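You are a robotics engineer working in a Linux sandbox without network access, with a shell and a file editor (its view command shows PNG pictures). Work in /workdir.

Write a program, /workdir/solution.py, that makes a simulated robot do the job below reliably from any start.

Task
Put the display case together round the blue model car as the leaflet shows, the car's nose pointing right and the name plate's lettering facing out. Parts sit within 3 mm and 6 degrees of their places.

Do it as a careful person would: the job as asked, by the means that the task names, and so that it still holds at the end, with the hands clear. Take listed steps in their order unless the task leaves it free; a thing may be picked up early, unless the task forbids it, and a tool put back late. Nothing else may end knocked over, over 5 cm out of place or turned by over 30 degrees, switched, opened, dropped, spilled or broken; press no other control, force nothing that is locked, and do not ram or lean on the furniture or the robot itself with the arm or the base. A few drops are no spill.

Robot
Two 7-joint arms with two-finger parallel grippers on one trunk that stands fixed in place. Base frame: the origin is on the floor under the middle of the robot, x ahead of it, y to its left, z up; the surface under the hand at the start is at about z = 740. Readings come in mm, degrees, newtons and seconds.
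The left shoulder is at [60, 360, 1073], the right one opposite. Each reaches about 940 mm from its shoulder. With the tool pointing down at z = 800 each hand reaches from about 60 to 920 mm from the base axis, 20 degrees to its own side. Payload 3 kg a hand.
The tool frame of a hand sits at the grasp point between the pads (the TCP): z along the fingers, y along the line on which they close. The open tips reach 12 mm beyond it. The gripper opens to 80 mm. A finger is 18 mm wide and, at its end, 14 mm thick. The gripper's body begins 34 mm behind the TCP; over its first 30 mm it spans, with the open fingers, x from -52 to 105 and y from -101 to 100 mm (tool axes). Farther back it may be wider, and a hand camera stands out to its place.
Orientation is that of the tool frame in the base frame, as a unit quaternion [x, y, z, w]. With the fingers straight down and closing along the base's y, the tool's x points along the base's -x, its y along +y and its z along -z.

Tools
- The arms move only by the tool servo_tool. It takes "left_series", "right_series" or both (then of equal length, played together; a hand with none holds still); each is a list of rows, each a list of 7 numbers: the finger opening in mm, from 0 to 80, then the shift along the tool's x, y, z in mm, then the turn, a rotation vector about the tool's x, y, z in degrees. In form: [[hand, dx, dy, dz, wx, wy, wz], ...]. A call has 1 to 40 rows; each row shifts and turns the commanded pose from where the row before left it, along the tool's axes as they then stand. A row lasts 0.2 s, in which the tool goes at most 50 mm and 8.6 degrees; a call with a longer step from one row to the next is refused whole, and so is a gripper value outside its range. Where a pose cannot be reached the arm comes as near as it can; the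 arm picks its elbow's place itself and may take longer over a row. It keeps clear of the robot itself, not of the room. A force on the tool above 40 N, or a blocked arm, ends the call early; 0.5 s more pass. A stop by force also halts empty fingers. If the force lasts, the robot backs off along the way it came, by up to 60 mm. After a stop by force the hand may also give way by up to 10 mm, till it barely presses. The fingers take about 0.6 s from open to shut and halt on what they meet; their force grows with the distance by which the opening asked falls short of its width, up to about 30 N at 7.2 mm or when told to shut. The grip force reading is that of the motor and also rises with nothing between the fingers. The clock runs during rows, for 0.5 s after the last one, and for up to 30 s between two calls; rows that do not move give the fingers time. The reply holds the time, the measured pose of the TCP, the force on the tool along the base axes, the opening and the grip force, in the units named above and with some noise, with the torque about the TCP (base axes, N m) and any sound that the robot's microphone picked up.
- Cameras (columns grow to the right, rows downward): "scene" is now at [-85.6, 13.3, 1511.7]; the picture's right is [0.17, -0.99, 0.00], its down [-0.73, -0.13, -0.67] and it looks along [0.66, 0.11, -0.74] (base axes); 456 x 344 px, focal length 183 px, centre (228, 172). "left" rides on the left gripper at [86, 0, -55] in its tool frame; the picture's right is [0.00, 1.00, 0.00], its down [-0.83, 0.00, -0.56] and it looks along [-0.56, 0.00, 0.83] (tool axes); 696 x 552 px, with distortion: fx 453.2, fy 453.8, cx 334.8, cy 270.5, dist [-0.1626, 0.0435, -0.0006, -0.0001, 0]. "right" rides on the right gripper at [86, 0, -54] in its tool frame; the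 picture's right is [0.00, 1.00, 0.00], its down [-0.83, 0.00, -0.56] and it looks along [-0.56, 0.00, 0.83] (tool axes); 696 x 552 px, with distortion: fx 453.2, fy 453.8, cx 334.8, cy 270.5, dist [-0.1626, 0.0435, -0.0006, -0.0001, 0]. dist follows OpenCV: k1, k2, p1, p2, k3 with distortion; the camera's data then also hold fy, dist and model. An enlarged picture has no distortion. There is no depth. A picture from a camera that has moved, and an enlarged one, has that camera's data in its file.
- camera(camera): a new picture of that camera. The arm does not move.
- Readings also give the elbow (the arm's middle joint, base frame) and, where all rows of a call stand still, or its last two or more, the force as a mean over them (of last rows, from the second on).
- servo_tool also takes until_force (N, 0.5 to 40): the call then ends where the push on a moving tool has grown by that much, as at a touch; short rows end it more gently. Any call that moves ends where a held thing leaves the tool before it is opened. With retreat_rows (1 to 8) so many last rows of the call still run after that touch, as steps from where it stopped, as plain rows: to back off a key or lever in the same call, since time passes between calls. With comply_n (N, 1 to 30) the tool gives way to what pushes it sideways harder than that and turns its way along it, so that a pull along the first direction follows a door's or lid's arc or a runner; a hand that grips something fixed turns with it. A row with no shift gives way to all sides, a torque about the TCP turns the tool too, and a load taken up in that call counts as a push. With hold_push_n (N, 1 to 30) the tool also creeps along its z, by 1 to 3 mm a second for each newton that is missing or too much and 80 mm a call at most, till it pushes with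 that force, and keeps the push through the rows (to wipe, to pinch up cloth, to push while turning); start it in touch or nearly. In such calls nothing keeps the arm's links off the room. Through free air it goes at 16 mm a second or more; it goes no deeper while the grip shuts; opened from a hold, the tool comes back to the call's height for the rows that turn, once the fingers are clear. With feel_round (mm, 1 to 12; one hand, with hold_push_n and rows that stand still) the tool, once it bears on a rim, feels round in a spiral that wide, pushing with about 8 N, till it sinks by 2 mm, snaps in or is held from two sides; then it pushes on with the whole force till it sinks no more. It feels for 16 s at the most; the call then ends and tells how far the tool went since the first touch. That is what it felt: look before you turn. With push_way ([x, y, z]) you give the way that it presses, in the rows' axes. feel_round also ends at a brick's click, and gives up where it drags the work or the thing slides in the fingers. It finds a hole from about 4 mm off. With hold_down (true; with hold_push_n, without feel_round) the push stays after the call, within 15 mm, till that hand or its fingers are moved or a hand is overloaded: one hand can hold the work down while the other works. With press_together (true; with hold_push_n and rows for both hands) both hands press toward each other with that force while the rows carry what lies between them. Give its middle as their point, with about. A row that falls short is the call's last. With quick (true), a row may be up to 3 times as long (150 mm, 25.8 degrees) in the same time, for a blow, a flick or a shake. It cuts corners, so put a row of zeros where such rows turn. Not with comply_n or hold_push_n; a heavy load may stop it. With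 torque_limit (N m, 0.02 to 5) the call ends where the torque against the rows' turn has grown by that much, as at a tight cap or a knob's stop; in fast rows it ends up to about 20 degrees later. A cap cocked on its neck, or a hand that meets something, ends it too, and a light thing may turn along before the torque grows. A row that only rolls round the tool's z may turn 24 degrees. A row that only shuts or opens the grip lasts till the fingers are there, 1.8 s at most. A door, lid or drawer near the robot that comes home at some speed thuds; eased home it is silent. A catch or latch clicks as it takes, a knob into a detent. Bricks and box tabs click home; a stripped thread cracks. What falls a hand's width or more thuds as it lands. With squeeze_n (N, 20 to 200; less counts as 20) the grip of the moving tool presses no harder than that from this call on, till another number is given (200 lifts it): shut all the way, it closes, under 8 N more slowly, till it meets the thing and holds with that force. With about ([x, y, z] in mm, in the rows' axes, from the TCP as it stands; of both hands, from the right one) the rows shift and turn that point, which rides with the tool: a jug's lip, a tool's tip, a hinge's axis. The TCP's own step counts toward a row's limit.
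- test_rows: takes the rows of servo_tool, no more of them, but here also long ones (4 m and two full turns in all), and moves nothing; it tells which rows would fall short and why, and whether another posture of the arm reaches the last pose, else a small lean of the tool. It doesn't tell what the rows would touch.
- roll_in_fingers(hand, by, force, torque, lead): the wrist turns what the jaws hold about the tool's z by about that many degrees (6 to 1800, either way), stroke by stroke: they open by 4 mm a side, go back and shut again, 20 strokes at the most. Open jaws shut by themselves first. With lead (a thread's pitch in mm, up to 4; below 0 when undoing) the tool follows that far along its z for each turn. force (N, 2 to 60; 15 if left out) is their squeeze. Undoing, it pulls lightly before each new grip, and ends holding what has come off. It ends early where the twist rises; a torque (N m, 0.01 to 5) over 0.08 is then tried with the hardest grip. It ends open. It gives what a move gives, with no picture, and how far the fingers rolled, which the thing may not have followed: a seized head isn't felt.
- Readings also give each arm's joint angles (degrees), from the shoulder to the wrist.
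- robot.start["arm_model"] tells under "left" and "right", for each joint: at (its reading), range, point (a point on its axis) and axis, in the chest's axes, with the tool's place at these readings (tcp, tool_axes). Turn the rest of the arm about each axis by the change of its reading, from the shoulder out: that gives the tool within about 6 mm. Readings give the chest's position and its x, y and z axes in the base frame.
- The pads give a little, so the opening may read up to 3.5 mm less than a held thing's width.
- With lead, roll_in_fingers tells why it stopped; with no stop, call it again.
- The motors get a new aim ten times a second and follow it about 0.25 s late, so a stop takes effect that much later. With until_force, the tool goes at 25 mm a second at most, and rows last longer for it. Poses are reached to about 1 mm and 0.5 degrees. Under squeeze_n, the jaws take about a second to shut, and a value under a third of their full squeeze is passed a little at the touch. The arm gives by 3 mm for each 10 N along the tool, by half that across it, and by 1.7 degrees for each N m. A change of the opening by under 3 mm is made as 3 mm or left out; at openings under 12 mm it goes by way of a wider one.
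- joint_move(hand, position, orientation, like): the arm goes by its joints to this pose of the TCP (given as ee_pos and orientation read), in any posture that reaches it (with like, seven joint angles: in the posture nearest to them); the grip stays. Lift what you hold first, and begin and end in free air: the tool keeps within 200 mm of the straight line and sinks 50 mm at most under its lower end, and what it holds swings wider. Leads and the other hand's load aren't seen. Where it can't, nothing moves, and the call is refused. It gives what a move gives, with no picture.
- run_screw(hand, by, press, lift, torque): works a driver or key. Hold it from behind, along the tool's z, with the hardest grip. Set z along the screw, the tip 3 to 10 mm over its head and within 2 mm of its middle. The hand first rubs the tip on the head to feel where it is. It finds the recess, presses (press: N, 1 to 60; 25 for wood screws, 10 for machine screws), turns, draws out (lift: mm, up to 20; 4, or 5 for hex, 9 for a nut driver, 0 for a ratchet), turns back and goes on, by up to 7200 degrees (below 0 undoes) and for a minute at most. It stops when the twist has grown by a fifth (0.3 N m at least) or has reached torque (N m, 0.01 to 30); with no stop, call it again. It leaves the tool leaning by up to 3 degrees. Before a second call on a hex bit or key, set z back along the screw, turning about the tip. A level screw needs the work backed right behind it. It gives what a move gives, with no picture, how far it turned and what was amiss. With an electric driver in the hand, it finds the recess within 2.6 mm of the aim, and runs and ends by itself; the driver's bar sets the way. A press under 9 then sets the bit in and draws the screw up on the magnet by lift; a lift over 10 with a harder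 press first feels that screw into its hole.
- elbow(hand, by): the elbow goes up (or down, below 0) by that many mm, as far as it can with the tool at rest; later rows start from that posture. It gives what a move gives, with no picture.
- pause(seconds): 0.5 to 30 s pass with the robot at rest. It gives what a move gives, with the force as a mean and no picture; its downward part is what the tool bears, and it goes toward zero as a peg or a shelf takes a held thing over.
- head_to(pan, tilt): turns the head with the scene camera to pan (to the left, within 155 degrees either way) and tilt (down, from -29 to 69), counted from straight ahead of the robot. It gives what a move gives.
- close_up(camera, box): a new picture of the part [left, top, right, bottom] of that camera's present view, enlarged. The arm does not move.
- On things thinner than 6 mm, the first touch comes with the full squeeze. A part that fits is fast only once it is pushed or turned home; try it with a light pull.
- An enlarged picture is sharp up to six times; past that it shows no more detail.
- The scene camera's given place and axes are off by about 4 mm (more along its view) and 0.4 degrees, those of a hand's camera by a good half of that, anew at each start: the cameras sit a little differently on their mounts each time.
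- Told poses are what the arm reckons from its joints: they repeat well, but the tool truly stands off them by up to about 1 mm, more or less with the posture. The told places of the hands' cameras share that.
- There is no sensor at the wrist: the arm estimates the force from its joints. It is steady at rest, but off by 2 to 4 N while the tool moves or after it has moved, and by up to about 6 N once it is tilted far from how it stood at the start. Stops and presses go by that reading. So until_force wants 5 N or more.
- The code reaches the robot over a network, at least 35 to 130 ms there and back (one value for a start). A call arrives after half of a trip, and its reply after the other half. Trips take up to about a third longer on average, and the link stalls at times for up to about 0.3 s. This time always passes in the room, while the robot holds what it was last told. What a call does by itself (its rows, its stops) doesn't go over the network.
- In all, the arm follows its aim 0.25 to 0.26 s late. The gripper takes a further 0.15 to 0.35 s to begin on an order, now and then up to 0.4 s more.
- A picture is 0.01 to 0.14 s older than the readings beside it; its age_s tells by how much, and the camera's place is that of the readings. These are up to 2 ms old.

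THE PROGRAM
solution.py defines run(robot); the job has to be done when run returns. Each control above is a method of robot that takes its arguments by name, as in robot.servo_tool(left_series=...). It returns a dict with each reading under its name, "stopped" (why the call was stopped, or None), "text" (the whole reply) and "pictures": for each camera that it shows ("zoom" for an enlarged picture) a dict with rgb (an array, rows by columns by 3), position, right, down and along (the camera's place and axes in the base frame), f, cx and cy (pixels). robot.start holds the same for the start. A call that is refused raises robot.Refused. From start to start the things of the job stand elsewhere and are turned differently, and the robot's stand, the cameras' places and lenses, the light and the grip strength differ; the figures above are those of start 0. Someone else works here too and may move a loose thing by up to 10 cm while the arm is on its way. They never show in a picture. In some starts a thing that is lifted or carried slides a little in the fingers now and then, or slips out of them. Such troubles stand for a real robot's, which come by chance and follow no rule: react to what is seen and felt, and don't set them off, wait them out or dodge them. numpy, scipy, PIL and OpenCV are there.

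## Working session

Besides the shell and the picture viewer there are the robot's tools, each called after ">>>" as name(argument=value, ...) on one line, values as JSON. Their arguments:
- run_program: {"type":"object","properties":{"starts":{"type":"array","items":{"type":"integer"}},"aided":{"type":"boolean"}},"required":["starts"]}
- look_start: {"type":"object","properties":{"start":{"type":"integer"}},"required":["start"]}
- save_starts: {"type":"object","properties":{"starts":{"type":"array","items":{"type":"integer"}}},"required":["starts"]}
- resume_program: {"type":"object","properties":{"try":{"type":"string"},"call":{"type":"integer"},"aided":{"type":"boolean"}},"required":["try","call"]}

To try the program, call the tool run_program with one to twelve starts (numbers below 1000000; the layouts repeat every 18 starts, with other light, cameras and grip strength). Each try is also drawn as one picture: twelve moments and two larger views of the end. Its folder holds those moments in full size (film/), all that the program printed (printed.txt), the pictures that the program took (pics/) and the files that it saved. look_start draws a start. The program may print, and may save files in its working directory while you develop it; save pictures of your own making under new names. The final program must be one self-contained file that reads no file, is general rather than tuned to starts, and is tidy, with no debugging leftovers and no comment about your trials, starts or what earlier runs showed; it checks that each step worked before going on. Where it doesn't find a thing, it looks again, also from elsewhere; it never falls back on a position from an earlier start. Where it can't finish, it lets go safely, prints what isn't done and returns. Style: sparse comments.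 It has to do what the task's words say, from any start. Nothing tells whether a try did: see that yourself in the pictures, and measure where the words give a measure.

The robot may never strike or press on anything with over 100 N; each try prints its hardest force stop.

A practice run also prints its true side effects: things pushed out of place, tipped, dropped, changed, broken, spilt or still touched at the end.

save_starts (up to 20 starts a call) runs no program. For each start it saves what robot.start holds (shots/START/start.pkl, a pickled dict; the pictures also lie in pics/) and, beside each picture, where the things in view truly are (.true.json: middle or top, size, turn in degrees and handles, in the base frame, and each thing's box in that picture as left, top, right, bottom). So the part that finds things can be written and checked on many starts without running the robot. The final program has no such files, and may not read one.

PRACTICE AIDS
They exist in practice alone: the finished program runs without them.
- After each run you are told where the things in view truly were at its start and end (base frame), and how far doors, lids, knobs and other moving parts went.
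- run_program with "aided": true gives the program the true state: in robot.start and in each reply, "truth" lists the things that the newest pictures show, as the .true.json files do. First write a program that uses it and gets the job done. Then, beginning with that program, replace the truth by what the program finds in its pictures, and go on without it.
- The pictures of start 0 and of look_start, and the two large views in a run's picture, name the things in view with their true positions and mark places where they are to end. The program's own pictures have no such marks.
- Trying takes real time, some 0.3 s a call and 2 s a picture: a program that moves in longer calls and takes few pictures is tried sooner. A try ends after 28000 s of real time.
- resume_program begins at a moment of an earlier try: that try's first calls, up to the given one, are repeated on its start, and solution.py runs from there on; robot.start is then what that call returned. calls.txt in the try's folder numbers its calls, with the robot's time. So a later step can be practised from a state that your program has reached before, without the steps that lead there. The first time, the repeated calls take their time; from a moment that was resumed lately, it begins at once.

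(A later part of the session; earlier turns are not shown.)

```bash
cd /workdir && cat src/e_cell.py src/f_find.py
```

```text
# ---------------------------------------------------------------- the work place


class Part(Thing):
    """goal and home are in the kit frame; entry is how far it sinks into its seat."""

    def __init__(self, name, shape, goal, entry, home):
        super().__init__(shape, None)
        self.name, self.goal, self.entry, self.home = name, goal, entry, home
        self.last, self.seated, self.doubts, self.misses, self.tried, self.before = None, False, 0, 0, [], []

    def lose(self):
        self.last, self.pose, self.seated = self.last if self.pose is None else self.pose, None, False


class Cell:
    """What is known of the bench, and safe ways for the hands over it."""

    def __init__(self, robot, parts):
        self.robot, self.parts = robot, parts
        self.arms = left, right = Arm(robot, "left"), Arm(robot, "right")
        left.other, right.other = right, left
        self.kit, self.plinth, self.fixed, self.barred, self.bumps = None, None, [], [], 0

    def lay_out(self, kit):
        self.kit = kit
        self.solid = self.bench, self.plinth, self.studs = Thing(BENCH, kit), Thing(PLINTH, kit), Thing(STUDS, kit)
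        self.holders, self.leaflet = Thing(HOLDERS, kit), Thing(LEAFLET, kit @ pose(223, 0, TABLE, pitch=LEAFLET_SLANT))
        self.fixed = [*self.solid, self.holders, Thing(ROOM, kit), self.leaflet]

    def goal(self, part):
        return self.plinth.pose @ part.goal

    def floor(self, points):
        level = np.array(points) * (1, 1, 0) + (0, 0, self.kit[2, 3] + BOARD)
        return self.kit[2, 3] + np.select([thing.covers(level, (0, 0, 1)) for thing in (self.plinth, self.bench)], (0, BOARD), TABLE)

    def settled(self, part, place):
        """How the part would lie level on the bench under that place."""
        level = part.at(shifted(next(part.shape.levelled(place), pose()), place[:3, 3]))
        return raised(level.pose, self.floor(level.points()).max() - level.heights()[0])

    def things(self, *without):
        return self.fixed + [part for part in self.parts if part.pose is not None and part not in without]

    @staticmethod
    def movers(arm, place, width):
        return [arm.body(place, width)] + ([arm.load.at(place @ arm.held)] if arm.load else [])

    def room(self, arm, place, width=None, without=None):
        """Least clearance of the hand, and of what it carries, at that place."""
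        movers = self.movers(arm, place, width)[:1 if without else 2]
        things = self.things(arm.load, without) + [arm.other.body()] * bool(arm.other.load)
        return min(mover.gap(thing) for mover in movers for thing in things)

    @staticmethod
    def spacing(arm, place, other_place):
        """How far apart the two arms are, seen from above."""
        mine, theirs = (np.linspace(a.shoulder, a.wrist(m), 15)[:, :2] for a, m in ((arm, place), (arm.other, other_place)))
        return np.linalg.norm(mine[:, None] - theirs, axis=2).min()

    def crowded(self, arm, place, gap):
        return self.spacing(arm, place, arm.other.pose) < gap or arm.body(place).gap(arm.other.body()) < 35

    def allowed(self, arm, place):
        return arm.strain(place) < 0.97 and self.spacing(arm, place, self.parking(arm.other)) > 225 and not any(
            a is arm and np.all(np.array(apart(place, m)) < (40, 10)) for a, m in self.barred)

    def go(self, arm, *targets, **options):
        """Moves and tells whether the hand touched something on the way."""
        stopped = arm.move(*targets, **options)
        for hand in self.arms:
            if hand.load and (stopped and "left the tool" in stopped or hand.width < max(hand.hold_width - 6, 1)):
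                part, hand.load, hand.grip = hand.load, None, 80.0
                part.lose()
                raise Trouble(f"the {part.name} slipped from the fingers")
        if stopped and "until_force" not in options:
            self.bumps += 1
            raise (Trouble if self.bumps < 4 else Failure)(f"the {arm.name} arm was stopped: {stopped}")
        return bool(stopped)

    def shaft(self, arm, place, width):
        """The place, or one beside it from which the way straight up is clearer."""
        def tightness(foot):
            way = arm.line(place, foot, 12, 10) + arm.line(foot, raised(foot, 130), 12, 10)
            return sum(max(0, 10 - self.room(arm, m, width)) ** 2 for m in way)

        feet = [place]
        if tightness(place):
            feet += [shifted(place, apply(pose(yaw=yaw), (25, 0, 0))) for yaw in range(0, 360, 45)]
        return min(feet, key=tightness)

    def route(self, arm, target):
        """The lowest way to the target that keeps clear of everything, also of what may have moved or slid."""
        start, width = arm.aim, None if arm.load else max(arm.width, arm.grip)

        def clear(way, need):
            return all(self.room(arm, m, width) > need for a, b in chain(way) for m in arm.line(a, b, 20, 10))

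        def aloft(a, b, margin):
            lowest = min(mover.heights()[0] for m in (a, b) for mover in self.movers(arm, m, width))
            return lowest > self.kit[2, 3] + 35 and clear([a, b], margin)

        margins = (35, 20, 8) if arm.load else (20, 8)
        if max(apart(start, target)) < 15 or aloft(start, target, margins[0]):
            return [target]
        leave, enter = self.shaft(arm, start, width), self.shaft(arm, target, width)
        for margin, z in itertools.product(margins, max(start[2, 3], target[2, 3]) + np.arange(0, 300, 20)):
            up, over = at_height(leave, z), at_height(enter, z)
            if max(arm.strain(up), arm.strain(over)) < max(0.99, arm.strain(start) + 0.01) and aloft(up, over, margin):
                if clear([start, leave, up], min(1, self.room(arm, start, width) - 1)) and clear([over, enter, target], 0):
                    return [b for a, b in chain([start, leave, up, over, enter, target]) if max(apart(a, b)) > 0.01]
        self.barred.append((arm, target))
        raise Trouble(f"no clear way for the {arm.name} hand")

    def travel(self, arm, target):
        """Goes to the target; where the arm's posture does not let it, by way of its parking place."""
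        arm.correct(inv(arm.offset))
        for _ in range(2):
            targets, other = self.route(arm, target), arm.other
            if not other.load and any(self.crowded(arm, m, 300) for m in arm.way(targets, 50, 30)):
                self.park(other)
            if self.follow(arm, targets) and np.all(np.array(apart(arm.pose, target)) < (6, 3)):
                return
            log("PRINT short", arm.name, arm.split(arm.aim), arm.split(target), arm.joints)  #D
            self.park(arm)
        self.barred.append((arm, target))
        raise Trouble(f"the {arm.name} arm fell short")

    def follow(self, arm, targets):
        """Goes there with the elbow turned so that it keeps off the wall and does not drift."""
        links, way = arm.links, arm.way(targets, 40, 10)

        def rate(swing):
            postures = np.array(list(itertools.accumulate(way, links.toward, initial=(swing or [arm.joints])[-1])))
            near = self.kit[1, 3] + WALL + ELBOW_ROOM - min(links.state(q)[2][1] for q in [*swing, *postures[1:]])
            wound = np.maximum(abs(postures - links.middle) - links.span + 8, 0).max(0).sum()
            return max(near, 0) + min(wound, 30) / 3 + max(abs(postures[-1, 2]) - 30, 0) / 3 + len(swing), near, swing

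        cost, near, swing = rate([])
        if cost > 5:
            swings = [links.swing(arm.joints, sign) for sign in (1, -1)]
            options = [rate(swing[:n]) for swing in swings for n in (1, 2, 3, 4, 6, 8) if n <= len(swing)]
            _, near, swing = min([(cost, near, [])] + options, key=lambda option: option[0])
        if swing or near > 0: log("follow", arm.name, len(way), near, cost, len(swing), arm.joints)  #D
        if swing and (near < 15 or len(way) < 4):
            for joints in swing[::-2][::-1]:
                arm.take_posture(joints, arm.aim)
            near = rate([])[1]
        if near > 15 and len(way) > 3:
            return all(self.follow(arm, [m]) for m in (targets if targets[1:] else [way[len(way) // 2]] + targets))
        if near > 25 or not arm.reaches(targets):
            return False
        self.go(arm, *targets)
        return True

    def parking(self, arm):
        return tool(430, self.kit[1, 3] + 20 + 410 * arm.side, self.kit[2, 3] + 250)

    def park(self, arm):
        place = self.parking(arm)
        if apart(arm.aim, place)[0] > 20 and not self.follow(arm, self.route(arm, place)):
            foot = self.shaft(arm, arm.aim, None)
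            self.go(arm, foot, at_height(foot, place[2, 3]))
            arm.take_posture(arm.easy, place)

    def look(self, arm, box=None):
        if box is None:
            view = View(arm.call("camera", camera=arm.name)["pictures"][arm.name], arm.mount)
        else:
            view = View(arm.call("close_up", camera=arm.name, box=box)["pictures"]["zoom"], arm.mount)
        view.pose, view.white = arm.offset @ view.pose, arm.white
        view.hands, view.blockers = [a.body() for a in self.arms], [self.plinth, self.holders] + self.parts
        keep(self, arm, view)  #D
        return view

    def anchored(self, arm, details=()):
        """A look, enlarged at the given points, that also sets the arm's reckoning right by the plinth and its posts."""
        view = self.look(arm)
        for pixel in map(view.pixels, details):
            if view.inside(pixel, 30):
                corner = np.clip(pixel - view.size / 9, 0, view.size * 7 / 9)
                view.details.append(self.look(arm, np.r_[corner, corner + view.size * 2 / 9].astype(int).tolist()))
        marks = [self.plinth] + [part for part in self.parts if part.seated and part.shape is POST]
        marks += [self.studs] * bool(arm.load and arm.load.shape is PLATE)
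        pivot = pose(*view.ground([view.centre], self.kit[2, 3])[0])
        sights = list(itertools.product([view] + view.details, marks))
        chains = [(inv(seen.pose) @ pivot, inv(pivot) @ mark.pose) for seen, mark in sights]
        fit = Fit(sights, lambda x: [near @ twist(x) @ rest for near, rest in chains], (1.8, 1.8, 1.5, 0.25, 0.25, 0.4), 15)
        view.doubt = np.full(3, 2.0)
        log("anchor", arm.name, fit.count, fit.match, fit.x, fit.spread[:3])  #D
        if fit.count > 25 and fit.match > 0.37:
            view.doubt = 2 * fit.spread[:3] + 0.2
            shift = pivot @ inv(twist(fit.x)) @ inv(pivot)
            for seen in [view] + view.details:
                seen.pose = shift @ seen.pose
            arm.correct(shift)
        elif fit.count > 150:
            self.track_plinth(view)
        return view

    def track_plinth(self, view):
        fit = locate(self.plinth, [view], (10, 10, 1.5, 0.1, 0.1, 3), starts=80)
        log("track", fit.match, fit.x)  #D
        if fit.match > 0.45 and np.abs(fit.x[[0, 1, 5]] * (1, 1, 2)).max() > 4:
            shift = self.plinth.pose @ pose(*fit.x[:2], 0, fit.x[5]) @ inv(self.plinth.pose)
            for thing in [self.plinth, self.studs] + [part for part in self.parts if part.seated]:
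                thing.pose = shift @ thing.pose
            raise Trouble("the plinth has moved")

    def visit(self, points, distance, arms=None, unlike=(), part=None):
        """Takes a hand to where it sees the points of the part well, from another side than the given views."""
        middle, options = points.mean(0), []
        _, sizes, axes = np.linalg.svd((points - middle)[:, :2], full_matrices=False)
        others = unit(np.reshape([view.pose[:2, 2] for view in unlike], (-1, 2)))
        blockers = [self.plinth] + [thing for thing in self.parts if thing.pose is not None and thing is not part]
        for arm, yaw, lean, far in itertools.product(arms or self.arms, range(0, 360, 30), (0, 20), (1, 1.35, 1.8)):
            place = pose(*middle, yaw, -lean) @ tool(86 - 0.56 * far * distance, 0, 0.83 * far * distance - 55)
            if not self.allowed(arm, place) or arm.other.load and self.crowded(arm, place, 240):
                continue
            eye = copy.copy(arm.eye)
            eye.pose, eye.blockers = place @ arm.camera, blockers
            eye.hands = [arm.body(place)] + [arm.other.body()] * bool(arm.other.load)
            seen, way = eye.shows(points).mean(), unit(eye.pose[:2, 2])
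            score = (seen - 0.4 * (far - 1) - lean / 400 + 0.4 * (1 - sizes[1] / sizes[0]) * abs(way @ axes[1])
                     - sum(0.3 * max(0, alike) ** 2 + 0.5 * (alike > 0.8) for alike in others @ way)
                     - max(0, arm.strain(place) - 0.8) - apart(arm.aim, place)[0] / 3000
                     - abs(arm.split(place)[6] - arm.split(arm.aim)[6]) / 1500)
            options += [(score, arm, place)] * bool(seen > 0.25)
        for _, arm, place in sorted(options, key=lambda option: -option[0]):
            if self.room(arm, place) > 30 and (not arm.other.load or arm.reaches(self.route(arm, place))):
                self.travel(arm, place)
                return arm
        raise Trouble("no place to look from")


# ---------------------------------------------------------------- finding things


Earlier = collections.namedtuple("Earlier", "arm place view poses")


class Scout(Cell):
    def survey(self):
        """Finds the kit from afar, then from close by with both hand cameras."""
        self.lay_out(self.find_kit())
        views = [self.measure_plinth(arm) for arm in self.arms]
        for part in self.parts:
            if part.shape in RACKED:
                part.pose = self.kit @ part.home
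        foot = find_leaflet(views, self.kit)
        if foot is not None:
            self.leaflet.pose = self.kit @ foot @ pose(-8, pitch=LEAFLET_SLANT)

    def find_kit(self):
        score, kit = find_board(View(self.robot.start["pictures"]["scene"]))
        for pan, tilt in ((0, 50), (30, 45), (-30, 45), (0, 35)):
            if score < 0.4:
                self.robot.head_to(pan=pan, tilt=tilt)
                score, kit = find_board(View(self.robot.camera(camera="scene")["pictures"]["scene"]))
        if score < 0.4:
            raise Failure("the project board was not found")
        return kit

    def measure_plinth(self, arm):
        """Finds how the camera sits on the hand, by the fingers that it sees, and where the plinth is."""
        for x, y, z, yaw in ((-45, 60, 175, -20), (-60, 0, 220, 0), (-40, 40, 150, -45)):
            self.travel(arm, self.kit @ tool(x, y * arm.side, z, yaw * arm.side))
            view = self.look(arm)
            bare, first, pads = copy.copy(view), copy.copy(arm.eye), Thing(PADS, arm.pose)
            bare.hands, bare.blockers, first.pose = [], [], view.told
            fingers = Fit([(first, pads), (bare, pads)], lambda v: [inv(view.told @ twist(v)) @ arm.pose] * 2,
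                          (2, 2, 4, 0.1, 0.1, 0.15))
            view.pose = view.told @ twist(fingers.x)
            fit = locate(self.plinth, [view], (12, 10, 3, 0.1, 0.1, 2), starts=80)
            log("plinth", arm.name, fingers.matches, fingers.x, fit.match, fit.x)  #D
            if fingers.match > 0.45 and fit.match > 0.45:
                break
        else:
            raise Failure("the plinth was not found")
        felt = apply(fit.pose, grid(np.linspace(-5, 25, 6), np.linspace(-90, 90, 30), (0,)))
        colour = np.median(view.sample(view.pixels(felt)[None])[0], 0)
        arm.mount, arm.camera = twist(fingers.x), inv(arm.pose) @ view.pose
        arm.white = view.white = colour / colour[1]
        share = 1 if arm is self.arms[0] else 0.5
        self.lay_out(self.kit @ pose(*fit.x[:3] * share, fit.x[5] * share))
        return view

    def laid_flat(self, part, place, view):
        """The ways in which the part can lie level on the bench so that it shows at about that place."""
        for level in part.shape.levelled(place):
            z = self.floor(place[None, :3, 3])[0] - part.at(level).heights()[0]
            yield shifted(level, view.ground(view.pixels(place[None, :3, 3]), z)[0])

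    def overlook(self, arm, start, end):
        """Pictures of the ground that a part is to be carried over, to find it by if it falls."""
        self.park(arm.other)
        pictures, span = [], np.linspace(-100, 100, 7)
        for share in (0.7, 0.35, 0.1):
            area = (start + share * (end - start))[:3, 3] + grid(span, span, (0,))
            area[:, 2] = self.floor(area) + 3
            with contextlib.suppress(Trouble):
                self.visit(area, 310, [arm], [earlier.view for earlier in pictures])
                pictures.append(Earlier(arm, arm.aim, self.anchored(arm), {part: part.pose for part in self.parts}))
        return pictures

    def in_picture(self, earlier, place):
        return earlier.view.inside(earlier.view.pixels(at_height(place, self.kit[2, 3])[:3, 3]), 70)

    def trace(self, part):
        """What has changed since the pictures that were taken before the part was handled, or None."""
        views, others = [], [other for other in self.parts if other is not part]
        for arm, place, earlier, poses in sorted(part.before, key=lambda e: not self.in_picture(e, part.last))[:3]:
            with contextlib.suppress(Trouble):
                self.park(arm.other)
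                self.travel(arm, place)
                view = self.anchored(arm).since(earlier, self.kit[2, 3] - 10)
                view.old = part.at(poses[part])
                view.moved = [other.at(m) for other in others for m in (other.pose, poses[other])
                              if m is not None and other.pose is not poses[other]]
                views.append(view)
        solid = [self.plinth, self.holders] + [other for other in others if other.pose is not None and other.shape.opaque]
        return Trace(views, solid, self.floor) if views else None

    def misfit(self, part):
        """How far the part is from its place, in mm; two degrees count as one mm."""
        goal = self.goal(part)
        return min(np.max(np.array(apart(part.pose @ turn, goal)) / (1, 2)) for turn in part.shape.turns)

    def possible(self, part):
        """Whether the part would rest on something there and not be where something else is."""
        others = [other for other in self.parts if other.pose is not None and other is not part.original]
        gap = min(part.gap(thing) for thing in [*self.solid, *others])
        return self.misfit(part) < 2.5 or (
            gap > -4 - part.shape.radius / 20 and min(gap, part.gap(self.holders)) < 8
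            and part.gap(self.leaflet) > -15
            and all(other.covers(part.points(), 4 if other.shape in PANES else 1.5).mean() < 0.6 for other in others))

    def recognise(self, part, views, guesses=(), trace=None):
        """The pose that fits the views best and is possible at all, or None."""
        search = Search(views[-1], part.shape)
        best = (0.0, None)
        for guess in list(guesses) + search.candidates(self.floor):
            free = locate(part.model(guess), views, (4, 4, 4, 3, 3, 3), starts=10)
            fits = [(free, 0.0)] + [(locate(part.model(flat), views, (3, 3, 0.8, 0.1, 0.1, 3), pose(*flat[:3, 3]), 10), 0.06)
                                    for flat in self.laid_flat(part, free.pose, views[-1])]
            for fit, bonus in fits:
                paint, change = search.painted(fit.pose[None])[0], trace.support(fit.pose) if trace else 0
                score = fit.match + 0.15 * paint + 0.4 * change + bonus
                shown = (fit.matches[-1] > 0.4 and paint > 0.2 and change > -0.15
                         or part.shape in PANES and fit.match > 0.3 and change > 0.3)
                if fit.count > 25 and shown and score > best[0] and self.possible(part.at(fit.pose)):
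                    best = (score, fit.pose)
                    note = (fit.matches, paint, change, bonus)  #D
        log("recognise", part.name, *((note, untwist(inv(self.kit) @ best[1])) if best[0] else ()))  #D
        return best[1] if best[0] > 0.55 else None

    def confirm(self, part, guesses, trace, far=None):
        """Looks closely at where the part seems to be, and takes its pose once two looks in a row agree."""
        views, last = ([far], guesses[0]) if far else ([], None)
        for _ in range(4):
            arm = self.visit(part.at(guesses[0]).points(), max(190, 2 * part.shape.radius), unlike=views, part=part)
            views.append(self.anchored(arm))
            changes = trace.views if part.shape in PANES and not far else []
            place = self.recognise(part, changes + views[-2:], guesses, trace)
            if place is None and (far or len(views) > 2):
                break
            agreed = place is not None and last is not None and len(distinct([place, last], part.shape, (20, 25))) < 2
            guesses, last = (guesses, last) if place is None else ([place], place)
            if agreed and part.shape is PLATE:
                ways = [place @ turn for turn in LONG_PANE.turns]
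                evidence = np.array([plate_evidence(views[bool(far):], way) for way in ways])
                place, agreed = ways[evidence.argmax()], np.diff(np.sort(evidence))[-1] >= 1
                log("evidence", evidence)  #D
            if agreed:
                part.pose = place
                verdict(self, part)  #D
                return True
        return False

    def find(self, part):
        """Looks for what has changed, then where the part was last, then over the whole bench."""
        trace = self.trace(part)
        for guess in trace.guesses[:2] if trace else ():
            log("trace", part.name, trace.support(guess), untwist(inv(self.kit) @ guess))  #D
            rolls = (0, 30, 60) if part.shape is POST else (0,)
            with contextlib.suppress(Trouble):
                if trace.support(guess) > 0.1 and self.confirm(part, [guess @ pose(yaw=roll) for roll in rolls], trace):
                    return
        last = apply(inv(self.kit), part.last[:3, 3]) if part.last is not None else part.home[:3, 3]
        tiles = sorted(grid((-110, 70), np.arange(-500, 501, 200), (0,)), key=lambda p: np.linalg.norm(p - last))
        guesses, far = [place for place in [part.last] + part.tried[-1:] if place is not None], []
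        for i, (x, y, _) in enumerate([last, last] + tiles + tiles):
            area = apply(self.kit, grid(x + np.linspace(-110, 110, 5), y + np.linspace(-110, 110, 5), (BOARD,)))
            # The second time round, the earlier pictures are no longer trusted.
            trace = trace if i < 2 + len(tiles) else None
            with contextlib.suppress(Trouble):
                far = [self.anchored(self.visit(area, 340, unlike=far if i == 1 or i > 13 else ()))]
                place = self.recognise(part, far, guesses, trace)
                if place is not None and self.confirm(part, [place], trace, far[0]):
                    return
        raise Failure(f"the {part.name} was not found")
```

```bash
cd /workdir && sed -n 1,290p src/g_build.py
```

```text
# ---------------------------------------------------------------- handling

Hold = collections.namedtuple("Hold", "cost arm grip place")
COST = operator.itemgetter(0)


class Builder(Scout):
    def effort(self, arm, part, place, grip):
        """How awkward it is for the arm to have this grip on the part at that place."""
        at = place @ grip.pose
        way = [at, at @ pose(z=-25), at @ pose(z=-55), raised(at, part.entry + 30)]
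        if at[2, 2] > 0.05 or not all(self.allowed(arm, m) for m in way) or arm.strain(at_height(at, self.kit[2, 3] + 130)) > 0.99:
            return np.inf
        # Only from in front of the lettering does the camera see the studs under the name plate.
        if part.shape is PLATE and self.misfit(part.at(place)) < 1 and (grip.pose @ arm.camera)[1, 3] > -60:
            return np.inf
        room = np.inf
        for m in way:
            room = min(room, self.room(arm, m, grip.opening, part))
            if room < 0.5:
                return np.inf
        return 12 * max(0, max(map(arm.strain, way)) - 0.85) + 4 / (room + 1) + abs(arm.wind(at) - 45 * arm.side) / 400

    def site(self, part, place, holding=True):
        """For an arm and the number of a grip, the easiest hold on the part at that place."""
        @functools.lru_cache(None)
        def hold(arm, number):
            grip = part.shape.grips[number]
            grip = grip._replace(pose=grip.pose @ pose(roll=grip.skew * holding))
            return min((Hold(self.effort(arm, part, place @ turn, grip), arm, grip, place @ turn)
                        for turn in part.shape.turns), key=COST)
        return hold

    def link(self, part, start, end):
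        """The cheapest hold at the start that also serves at the end, or None."""
        best, least = None, np.inf
        for (number, grip), arm in itertools.product(enumerate(part.shape.grips), self.arms):
            if grip.cost < least and grip.cost + start(arm, number).cost < least:
                cost = grip.cost + start(arm, number).cost + end(arm, number).cost
                if cost < least:
                    best, least = start(arm, number), cost
        return best

    def exchange(self, part, arm, grip, ends):
        """The other hand's best hold on the part in this hand, with the part's place in this tool's frame."""
        best = Hold(np.inf, arm.other, None, None)
        giver = [arm.body(np.eye(4), width) for width in (grip.width, grip.opening)]
        for (number, other), turn in itertools.product(enumerate(part.shape.grips), part.shape.turns):
            place = inv(grip.pose) @ turn
            at = place @ other.pose
            if other.cost < min(2.5, best.cost) and not other.skew and -0.8 < at[2, 2] < 0.3:
                gap = min(arm.body(at @ pose(z=-back), other.opening + 14).gap(hand) for back in (0, 30, 60) for hand in giver)
                if gap > 5:
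                    onward = min(end(arm.other, number).cost + 5 * i for i, end in enumerate(ends))
                    best = min(best, Hold(other.cost + onward + 30 / gap + abs(at[2, 2]), arm.other, other, place), key=COST)
        return best

    def spots(self, part):
        """Free places on the bench for setting the part down, the near and well turned first."""
        goal, found = self.goal(part), []
        if part.shape in RACKED:
            yield self.kit @ part.home
        places = grid((-160, -60, 0, 60), np.arange(-480, 481, 40), (0,))
        rests = part.shape.rests + [pose(roll=roll) for roll in (17, -17, 110, -110)]
        for rest in rests if part.shape is PLATE else rests[:1]:
            for (x, y, _), yaw in itertools.product(places, range(0, 360, 30)):
                place = self.kit @ pose(x, y, 0, yaw) @ rest
                turn = min(np.degrees(np.arccos(np.clip((np.trace((place @ t)[:3, :3].T @ goal[:3, :3]) - 1) / 2, -1, 1)))
                           for t in part.shape.turns[:4])
                found.append((np.linalg.norm(place[:2, 3] - part.pose[:2, 3]) + 2 * turn, place))
        for _, place in sorted(found, key=COST):
            rim = apply(place, part.shape.corners)
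            rim += 8 * unit((rim - place[:3, 3]) * (1, 1, 0))
            floor = self.floor(rim)
            place = raised(place, floor[0] - part.at(place).heights()[0])
            lifted = part.at(raised(place, 3))
            if (np.ptp(floor) == 0 and floor[0] < self.kit[2, 3] and apply(inv(self.kit), rim)[:, 0].min() > -205
                    and self.plinth.gap(lifted) > 25 and all(lifted.gap(t) > 18 for t in self.things(part) if t is not self.bench)):
                yield place

    def stopover(self, part, reachable, onward):
        """A spot in reach from which the part can go on, else one where it has not been yet, else None."""
        fresh = []
        for spot in itertools.islice(filter(reachable, itertools.islice(self.spots(part), 2000)), 150):
            if onward(self.settled(part, spot)):
                return spot
            if all(np.any(np.array(apart(spot, place)) > (70, 50)) for place in part.tried + [part.pose]):
                fresh.append(spot)
        return fresh[0] if fresh else None

    def ends(self, part):
        return [self.site(part, self.goal(part)), self.site(part, self.kit @ part.home)]

    def plan(self, part, goal, onward):
        """A hold on the part that serves at the goal, else for a hand-over or at a spot from which it can go on."""
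        start = self.site(part, part.pose, False)
        hold = goal is not None and self.link(part, start, self.site(part, goal))
        if hold:
            return hold, goal
        if not self.link(part, start, start):
            return None
        if goal is not None and part.shape in RACKED:
            ends = self.ends(part)
            hold = self.link(part, start, lambda arm, number: self.exchange(part, arm, part.shape.grips[number], ends))
            if hold:
                return hold, goal
        spot = self.stopover(part, lambda spot: self.link(part, start, self.site(part, spot)), onward)
        return None if spot is None else (self.link(part, start, self.site(part, spot)), spot)

    def seize(self, part, hold, play, tilt):
        """Takes the hand in from behind the grip, looking twice on the way, and shuts it.

        Returns the part's pose in the tool's frame.
        """
        arm, grip, place, views = hold.arm, hold.grip, hold.place, []
        model = part.at(place) if arm.other.load else part.model(place)
        for back, sigma in ((24, (play, play, play / 2 + 0.7, tilt, tilt, play / 2)), (0, (1, 1, 1, min(tilt, 1.5), min(tilt, 1.5), 1))):
            views.append(self.look(arm) if views else self.anchored(arm))
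            fit = locate(model.at(place), views, sigma, pose(*place[:3, 3]), slack=0.3)
            log("pick", part.name, arm.name, fit.count, fit.matches, fit.x[:6])  #D
            if fit.matches[-1] >= 0.42 and np.all(np.array(apart(fit.pose, hold.place)) < (5 + play, 7 + tilt)):
                place = fit.pose
            elif model.shape is part.shape:
                self.go(arm, arm.aim @ pose(z=-40))
                raise Trouble(f"the {part.name} is not where it was")
            arm.grip = min(80, grip.opening + 14 * bool(back))
            target = place @ grip.pose @ pose(z=-back)
            if back:
                self.go(arm, target, step=15)
        near = target @ pose(z=-20)
        if self.go(arm, near, near, near, target @ pose(z=grip.sink), step=4, until_force=8):
            log("touch", untwist(inv(target) @ arm.pose))  #D
            if apply(inv(target), arm.pose[:3, 3])[2] < (-6 if part.shape is CAR else -4):
                self.go(arm, arm.aim @ pose(z=-50), step=15)
                for other in self.parts:
                    if other.shape in (CAR, LID, PLATE) and not other.seated and other is not arm.other.load:
                        other.lose()
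                raise Trouble(f"the fingers met something at the {part.name}")
            self.go(arm, raised(arm.pose, 0.7))
        arm.jaws(grip.width - 9 if grip.sink else 0)
        log("grip", arm.width, untwist(inv(target) @ arm.pose))  #D
        if abs(arm.width + 0.7 - grip.width) > (1.6 if grip.width < 6 else 4.5):
            self.let_go(arm, grip.opening)
            raise Trouble(f"the grip on the {part.name} failed")
        x, _, z = apply(inv(target), arm.pose[:3, 3])
        return inv(grip.pose @ pose(x, 0, z + abs(grip.skew) / 4, roll=grip.skew))

    @staticmethod
    def take(part, hold, held):
        arm = hold.arm
        arm.load, arm.held, arm.hold, arm.hold_width = part, held, hold.grip, arm.width
        part.seated = False

    def pick(self, part, hold, destination):
        arm, grip = hold.arm, hold.grip
        log("plan", part.name, arm.name, hold.cost, grip.cost, arm.split(hold.place @ grip.pose), untwist(inv(grip.pose) @ DOWN))  #D
        part.pose, arm.grip = hold.place, 80.0
        racked = abs(part.pose[2, 2]) > 0.99 and part.gap(self.holders) < -2
        pictures = self.overlook(arm, part.pose, destination)
        self.travel(arm, part.pose @ grip.pose @ pose(45 * (racked and part.shape is LONG_PANE), 0, -60))
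        try:
            self.take(part, hold, self.seize(part, hold, 1.5 if racked else 3, 0.3 if abs(part.pose[2, :3]).max() > 0.9999 else 1.5))
        except Trouble:
            self.barred += [(arm, part.pose @ grip.pose)] * (grip.cost > 1.5)
            part.lose()
            raise
        part.tried.append(hold.place)
        part.before, part.doubts = pictures, int(part.shape in RACKED and not racked)
        self.go(arm, raised(arm.aim, 30 + part.entry * (self.misfit(part) < 8)), step=10)

    def meetings(self, arm, at):
        """Places in the air for this tool, with the other at the given pose in its frame; the easiest first."""
        z, y = -unit(at[:3, 2] + (0, 0, 1)), arm.side * unit(at[:3, 2] - (0, 0, 1))
        frame = pose(*at[:3, 3] / 2)
        frame[:3, :3] = np.transpose([np.cross(y, z), y, z])
        options = []
        for x, yaw, pitch, roll in itertools.product((440, 520, 600), (0, -30, 30), (0, -20, 20), (0, -20, 20)):
            place = pose(x, 0, self.kit[2, 3] + 200, yaw, pitch, roll) @ inv(frame)
            pairs = (arm, place), (arm.other, place @ at), (arm.other, place @ at @ pose(z=-120))
            if all(self.allowed(a, m) and m[2, 2] < -0.2 for a, m in pairs) and self.room(arm, place) > 30:
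                options.append((max(a.strain(m) for a, m in pairs) + (abs(yaw) + abs(pitch) + abs(roll)) / 300, place))
        return [place for _, place in sorted(options, key=COST)]

    def hand_over(self, arm, hold):
        """Passes the held part to the other hand in the air."""
        part, taker, at = arm.load, hold.arm, hold.place @ hold.grip.pose
        self.park(taker)
        for place in self.meetings(arm, at)[:8]:
            self.travel(arm, place)
            way = [place @ at @ pose(z=-back) for back in (120, 60, 0)]
            log("meeting", arm.name, arm.split(place), taker.split(way[-1]), arm.joints, taker.body(way[-1]).gap(arm.body()))  #D
            taker.grip = hold.grip.opening + 14
            if taker.reaches(self.route(taker, way[0]) + way[1:]):
                break
            self.barred.append((arm, place))
        else:
            raise Trouble(f"the hands could not meet to pass the {part.name}")
        self.anchored(arm)
        self.travel(taker, way[0])
        self.go(taker, way[1], step=15)
        try:
            held = self.seize(part, hold._replace(place=arm.pose @ hold.place), 4, 3)
        except Trouble:
            self.barred.append((arm, place))
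            self.go(taker, way[0], step=15)
            raise
        arm.load = None
        self.take(part, hold, held)
        self.let_go(arm, arm.hold.opening)
        self.go(arm, arm.aim @ pose(z=-60))
        self.park(arm)

    def escape(self, part, feasible):
        """The shortest way for the part to slide to where it lies level and a grip fits.

        It is a list of motions, each with the part's pose after it; the first steps have to be feasible.
        """
        others = [thing for thing in self.things(part) if thing is not self.bench]
        tight = np.minimum([part.gap(thing) for thing in others], 0) - 2
        moves = [(x, y, 0) for x in (-1, 0, 1) for y in (-1, 0, 1) if x or y] + [(0, 0, 1), (0, 0, -1)]
        queue, seen, tested = [(0.0, (0, 0, 0), 0, np.inf, [])], set(), [part.pose]
        while queue and len(seen) < 8000:
            cost, cell, _, ground, way = heapq.heappop(queue)
            if cell in seen:
                continue
            seen.add(cell)
            motion = pose(*part.pose[:3, 3] + np.multiply(cell, (12, 12, 0)), 15 * cell[2]) @ pose(*-part.pose[:3, 3])
            end = part.at(self.settled(part, motion @ part.pose))
            floor, x = self.floor(end.points()), apply(inv(self.kit), end.points())[:, 0]
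            free = min(end.at(raised(end.pose, 4)).gap(thing) for thing in others)
            if free > 1 and floor.max() <= ground and end.pose[2, 3] < part.pose[2, 3] + 6:
                ground = floor.max()
            else:
                end.pose = motion @ part.pose
                if ground < np.inf or np.any([end.gap(thing) for thing in others] < tight):
                    continue
            way = way + [(motion, end.pose)]
            if way[1:] and (x.min() < -212 or len(way) < 5 and not feasible(way)):
                continue
            if free > 12 and not np.ptp(floor) and all(max(apart(end.pose, place)) > 25 for place in tested):
                site = self.site(part, end.pose, False)
                if self.link(part, site, site):
                    return way
                tested.append(end.pose)
            toll = 1 + (free < 4) + (x.mean() > 170)
            for move in moves:
                length = np.linalg.norm(np.multiply(move, (1, 1, 1.5)))
                heapq.heappush(queue, (cost + toll * length, tuple(np.add(cell, move).tolist()), len(seen), ground, way))
        raise Failure(f"no way to take hold of the {part.name}")

    def presses(self, part):
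        """Hands and poses in which the shut fingertips bear on the top of the part."""
        half = part.shape.boxes[0, 3:]
        tilts = [np.zeros(3)] + [apply(pose(yaw=yaw), (tilt, 0, 0)) for tilt in (15, 30) for yaw in range(0, 360, 45)]
        for tilt, share, yaw, arm in itertools.product(tilts, (0, 0.6, -0.6), range(0, 360, 30), self.arms):
            above = apply(part.pose, share * half * (half == half.max())) + (0, 0, 200)
            spot = above - (0, 0, min(part.pierced(above, np.array([0, 0, -1.0]), part.shape.boxes), 200))
            place = twist(np.r_[spot, tilt]) @ tool(yaw=yaw)
            place = place @ pose(*np.clip(place[2, :3] * 10, -1, 1) * (8, 13, 12))
            if self.allowed(arm, raised(place, 60)) and self.room(arm, place, 0, part) > 1:
                yield arm, place

    def nudge(self, part):
        """Draws a part that no grip fits toward the open with the shut fingertips."""
        def steps(press, way):
            arm, place = press
            places = (raised(motion @ place, min(0, end[2, 3] - part.pose[2, 3])) for motion, end in way)
            return len(list(itertools.takewhile(lambda m: self.allowed(arm, m) and self.room(arm, m, 0, part) > 1, places)))

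        presses = list(self.presses(part))
        slide = self.escape(part, lambda way: any(steps(press, way) == len(way) for press in presses))
        arm, place = max(presses, key=lambda press: steps(press, slide))
        slide = slide[:steps((arm, place), slide)]
        way, end = [motion @ place for motion, _ in slide], slide[-1][1]
        log("nudge", part.name, arm.name, arm.split(way[0]), arm.split(way[-1]))  #D
        arm.grip = 80.0
        if sum(self.in_picture(earlier, end) for earlier in part.before) < 3:
            part.before += self.overlook(arm, end, part.pose)
        arm.jaws(0)
        self.travel(arm, raised(place, 35))
        if self.go(arm, raised(place, -10), step=3, until_force=6):
            way = [at_height(m, arm.aim[2, 3]) for m in way[1:]]
            arm.play(arm.rows(way, 4.5, 3), hold_push_n=6, push_way=(-arm.aim[2, :3]).tolist())
            arm.aim = arm.pose
        log("nudged", untwist(inv(way[-1]) @ arm.pose), arm.force)  #D
        self.go(arm, raised(arm.aim, 50), step=15)
        arm.jaws(80)
        part.pose = end
```

```bash
cd /workdir && sed -n 290,520p src/g_build.py; cat drop.py
```

```text
        part.pose = end
        part.lose()

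    def let_go(self, arm, opening):
        arm.load = None
        arm.jaws(opening)
        self.go(arm, arm.aim @ pose(z=-50), step=15)

    def in_hand(self, arm, views):
        """Fits the held part as it was gripped and, if that is poor, as it may have sunk or swung since."""
        part, fall = arm.load, -arm.pose[2, :3] * (1, 0, 1)
        sway, along = (0.3, 1 + bool(part.doubts) + (part.misses > 1)) if arm.hold.width < 6 else (1, 1.2)

        def fitted(sunk, swung, slack):
            def held(x):
                return twist(np.r_[x[:3] + (sunk + x[9]) * fall, x[3:6]]) @ pose(pitch=swung) @ arm.held

            def vary(x):
                place = arm.pose @ held(x)
                return [inv(view.pose) @ shifted(place, x[6:9] * (view is not views[0])) for view in views]

            fit = Fit([(view, part) for view in views], vary,
                      np.r_[along, 0.5, 1.2, sway, slack, sway, views[0].doubt, 2 * slack], 10)
            fit.held, fit.score = held(fit.x), fit.match - 0.03 * bool(sunk or swung) - (abs(sunk) + abs(swung)) / 1000
            return fit

        fit = max([fitted(0, 0, 1)] + [fitted(sunk, 0, 1.5) for sunk in (-4, 4, 8, 12, 16, 20)], key=lambda fit: fit.score)
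        if fit.least < 0.6 or part.doubts or part.shape is PLATE:
            tries = itertools.product((0, 7, 14), (7, -7, 14, -14, 21, -21, 28, -28))
            fit = max([fit] + [fitted(sunk, swung, 2) for sunk, swung in tries], key=lambda fit: fit.score)
        return fit

    def inspect(self, arm, helper):
        """Measures how the part sits in the fingers and tells whether that is as it was thought."""
        part = arm.load
        views = [self.anchored(arm)]
        if helper:
            ends = apply(part.pose, np.outer((-1, 1), (part.shape.boxes[0, 3], 0, 0))) - (0, 0, 45)
            views.append(self.anchored(helper, ends if part.shape in PANES else ()))
            views += views[1].details
        fit = self.in_hand(arm, views)
        change = max(apart(fit.held, arm.held))
        log("inspect", part.name, fit.count, fit.matches, untwist(fit.held @ inv(arm.held)), fit.x[6:9], "SLID" if change > 2.5 else "")  #D
        if fit.match < 0.45 or change > 2.5 and not helper and not part.doubts:
            part.doubts += 1
            return False
        arm.correct(pose(*fit.x[6:9]))
        arm.held = fit.held
        part.pose = arm.pose @ arm.held
        return change < 2.5

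    def observer(self, arm):
        """Brings the other hand to where its camera sees the held part, if there is room for it."""
        try:
            return self.visit(arm.load.points(), max(230, 2.4 * arm.load.shape.radius), [arm.other], part=arm.load)
        except Trouble as trouble:
            print(trouble)
            return None

    def way_in(self, arm, place):
        """The best of the like-looking turns of the held part at that place, or None if the hand cannot get there."""
        part, grip = arm.load, arm.hold._replace(pose=inv(arm.held))
        cost, place = min(((self.effort(arm, part, place @ turn, grip), place @ turn) for turn in part.shape.turns),
                          key=COST)
        return place if cost < np.inf else None

    def deliver(self, arm, goal, onward):
        """Takes the held part to the goal, else to a spot from which it can go on, else to any spot."""
        if goal is not None and self.way_in(arm, goal) is not None:
            return self.put(arm, self.way_in(arm, goal), True)
        if goal is not None and arm.load.shape in RACKED:
            home, grip = self.way_in(arm, self.kit @ arm.load.home), arm.hold._replace(pose=inv(arm.held))
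            hold = self.exchange(arm.load, arm, grip, self.ends(arm.load))
            if hold.grip and (home is None or grip.cost > 2.5):
                return self.hand_over(arm, hold)
        spot = self.stopover(arm.load, lambda spot: self.way_in(arm, spot) is not None, onward)
        if spot is None:
            raise Failure(f"the {arm.load.name} cannot be set down as it is held")
        return self.put(arm, self.way_in(arm, spot), False)

    def put(self, arm, place, final):
        part, helper = arm.load, None
        entry = part.entry if final else 18 if part.shape in RACKED else 4
        self.travel(arm, raised(place, entry + 30) @ inv(arm.held))
        for height in (30, 14, 14, 14):
            if not helper and (part.doubts or final and (part.shape is not POST or arm.hold.cost > 0.6)):
                helper = part.shape is not PLATE and self.observer(arm)
            steady = self.inspect(arm, helper)
            if steady and (height < 30 or part.shape is not POST):
                break
            self.go(arm, raised(place, entry + 14) @ inv(arm.held), step=5, turn=3, until_force=10)
        aside = apply(pose(yaw=137 * part.misses), (1.5 * (part.misses > 1), 0, 0))
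        hover = raised(shifted(place, aside), entry + 5)
        self.go(arm, hover @ inv(arm.held), step=5, turn=3, until_force=10)
        for _ in range(3):
            off = apply(part.pose, part.shape.corners) - apply(hover, part.shape.corners)
            log("hover", np.abs(off).max(0))  #D
            if abs(off[:, :2]).max() < 0.7 or off[:, 2].min() > 3:
                break
            self.go(arm, hover @ inv(arm.held), step=5, turn=3, until_force=10)
        touched = self.go(arm, raised(hover, -entry - 12) @ inv(arm.held), step=3, until_force=8)
        short = part.pose[2, 3] - place[2, 3]
        log("down", touched, short, untwist(inv(place) @ part.pose), arm.force)  #D
        if short > (3 if final else 6) or not touched:
            part.doubts += 1
            part.misses += 1
            self.go(arm, raised(arm.aim, entry + 30 - short), step=8)
            raise Trouble(f"the {part.name} did not go home")
        self.let_go(arm, arm.hold.opening)
        arm.jaws(80)
        part.pose, part.doubts, part.misses = place if final or part.shape in RACKED else self.settled(part, place), 0, 0
        self.check(part, arm)

    def check(self, part, arm):
        """Sees whether a part stands where it was put; where in doubt, also from elsewhere."""
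        views = [self.anchored(arm)]
        while True:
            fit = locate(part, views[-2:], (2, 2, 1.5, 1.5, 1.5, 1.5), pose(*part.pose[:3, 3]))
            log("check", fit.count, fit.match, fit.x[:6], self.misfit(part.at(fit.pose)))  #D
            if fit.count > 20 and fit.match > 0.45 and max(np.divide(apart(fit.pose, part.pose), (1, 2))) < 2.2:
                part.seated = self.misfit(part) < 1
                part.pose = part.pose if part.seated else fit.pose
                return
            if len(views) > 2:
                return part.lose()
            arm = self.visit(part.points(), max(190, 2 * part.shape.radius), unlike=views, part=part)
            views.append(self.anchored(arm))

    def bring(self, part, ready=None, patient=False):
        """Gets the part into its place or, if ready is given, to any spot that passes that test.

        If patient, it is left lying where no grip fits.
        """
        onward = ready or (lambda spot: self.link(part, self.site(part, spot, False), self.site(part, self.goal(part))))
        troubles, self.barred = collections.Counter(), []
        for _ in range(30):
            goal = None if ready else self.goal(part)
            try:
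                arm = next((arm for arm in self.arms if arm.load is part), None)
                if part.pose is None:
                    self.find(part)
                    part.seated = self.misfit(part) < 2.5
                elif arm:
                    self.deliver(arm, goal, onward)
                elif ready(part.pose) if ready else part.seated:
                    return
                else:
                    plan = self.plan(part, goal, onward)
                    if plan:
                        self.pick(part, *plan)
                    elif patient:
                        return
                    else:
                        troubles["nudged"] += 0.5
                        self.nudge(part)
            except Trouble as trouble:
                print(trouble)
                troubles[str(trouble)] += 1
                if max(troubles.values()) > 5:
                    break
        raise Failure(f"the {part.name} could not be brought to its place")

    def handy(self, plate, place):
        """Whether a hand will still get at the name plate there when the case is built."""
        built = copy.copy(self)
        built.parts = [part.at(self.goal(part)) for part in self.parts if part is not plate]
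        return built.link(plate, built.site(plate, place), built.site(plate, self.goal(plate)))

    def assemble(self):
        self.survey()
        for part in self.parts:
            self.bring(part, lambda place: True)
        plate = self.parts[-1]
        self.bring(plate, functools.partial(self.handy, plate))
        for _, twins in itertools.groupby(self.parts, operator.attrgetter("shape")):
            for patient, part in itertools.product((True, False), list(twins)):
                self.bring(part, patient=patient)

    def withdraw(self):
        """Sets down whatever is still held and takes the hands away."""
        for arm in sorted(self.arms, key=lambda arm: not arm.load):
            for attempt in range(7):
                try:
                    if arm.load and attempt < 4:
                        self.deliver(arm, None, lambda spot: True)
                    elif arm.load:
                        self.lower(arm)
                    self.park(arm)
                    break
                except (Trouble, Failure) as reason:
                    print(reason)

    def lower(self, arm):
        """Lowers the held part over a clear piece of the board till it touches, and lets go."""
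        over = at_height(shifted(arm.aim, apply(self.kit, (20, 250 * arm.side, 0)) - arm.load.pose[:3, 3]), arm.aim[2, 3])
        self.travel(arm, at_height(over, self.kit[2, 3] + 180))
        self.go(arm, at_height(over, self.kit[2, 3] + BOARD), step=4, until_force=8)
        part = arm.load
        self.let_go(arm, arm.hold.opening)
        part.lose()


def kit_parts():
    """The parts in the order of the leaflet."""
    posts = [Part("corner post", POST, pose(x, y, 25.5), 18, pose(158, home, 21.5))
             for x, y, home in ((64, 110, 90), (-44, 110, 40), (64, -110, -60), (-44, -110, -10))]
    car = Part("car", CAR, pose(10, -0.6, 24, -90), 7, pose(40, -340))
    long_panes = [Part("long pane", LONG_PANE, pose(x, 0, 34, 90), 69, pose(33, y, 12)) for x, y in ((64, -175), (-44, -215))]
    short_panes = [Part("short pane", SHORT_PANE, pose(10, y, 34), 69, pose(145, home, 12)) for y, home in ((-110, 145), (110, 185))]
    lid = Part("lid", LID, pose(10, 0, 77.5, 90), 9, pose(30, 330))
    plate = Part("name plate", PLATE, pose(-68, 0, 9, -90), 8, pose(-30, 190))
    return posts + [car] + long_panes + short_panes + [lid, plate]


def run(robot):
    builder = Builder(robot, kit_parts())
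    try:
        builder.assemble()
    except (Trouble, Failure) as reason:
        print("Stopped:", reason)
    if builder.kit is not None:
        builder.withdraw()
    left = [part.name for part in builder.parts if not part.seated]
    print("Not done: " + ", ".join(left) if left else "The display case is complete.")


# dev: let go of each part once, some rows after it was gripped
_rng = np.random.default_rng(int(time.time() * 1000) % 100000)
_CHANCE = {POST: 0, CAR: 0, LONG_PANE: 1, SHORT_PANE: 1, LID: 0, PLATE: 0}
_play, _fuse, _bring = Arm.play, {}, Builder.bring


def _playing(self, rows, **options):
    part = self.load
    if part and part not in _fuse:
        _fuse[part] = int(_rng.uniform(18, 27)) if _rng.random() < _CHANCE[part.shape] else -1
    if part and _fuse[part] >= 0 and not options and not self.other.load:
        k = _fuse[part]
        _fuse[part] = k - len(rows) if k >= len(rows) else -1
        if k < len(rows):
            rows = [r if i < max(k - 2, 0) else [min(80, self.width + 8)] + r[1:] for i, r in enumerate(rows[:k + 2])]
            _play(self, rows)
            self.call("pause", seconds=1)
            log("PRINT INJECT", part.name, k, self.pose[:3, 3])
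            return "left the tool"
    return _play(self, rows, **options)


def _bringing(self, part, *a, **k):
    if getattr(part, "failed", False): return
    try:
        _bring(self, part, *a, **k)
    except Failure as e:
        print("FAILURE", e)
        part.failed = True
        if part.shape is POST or any(arm.load for arm in self.arms): raise


Arm.play, Builder.bring = _playing, _bringing
```

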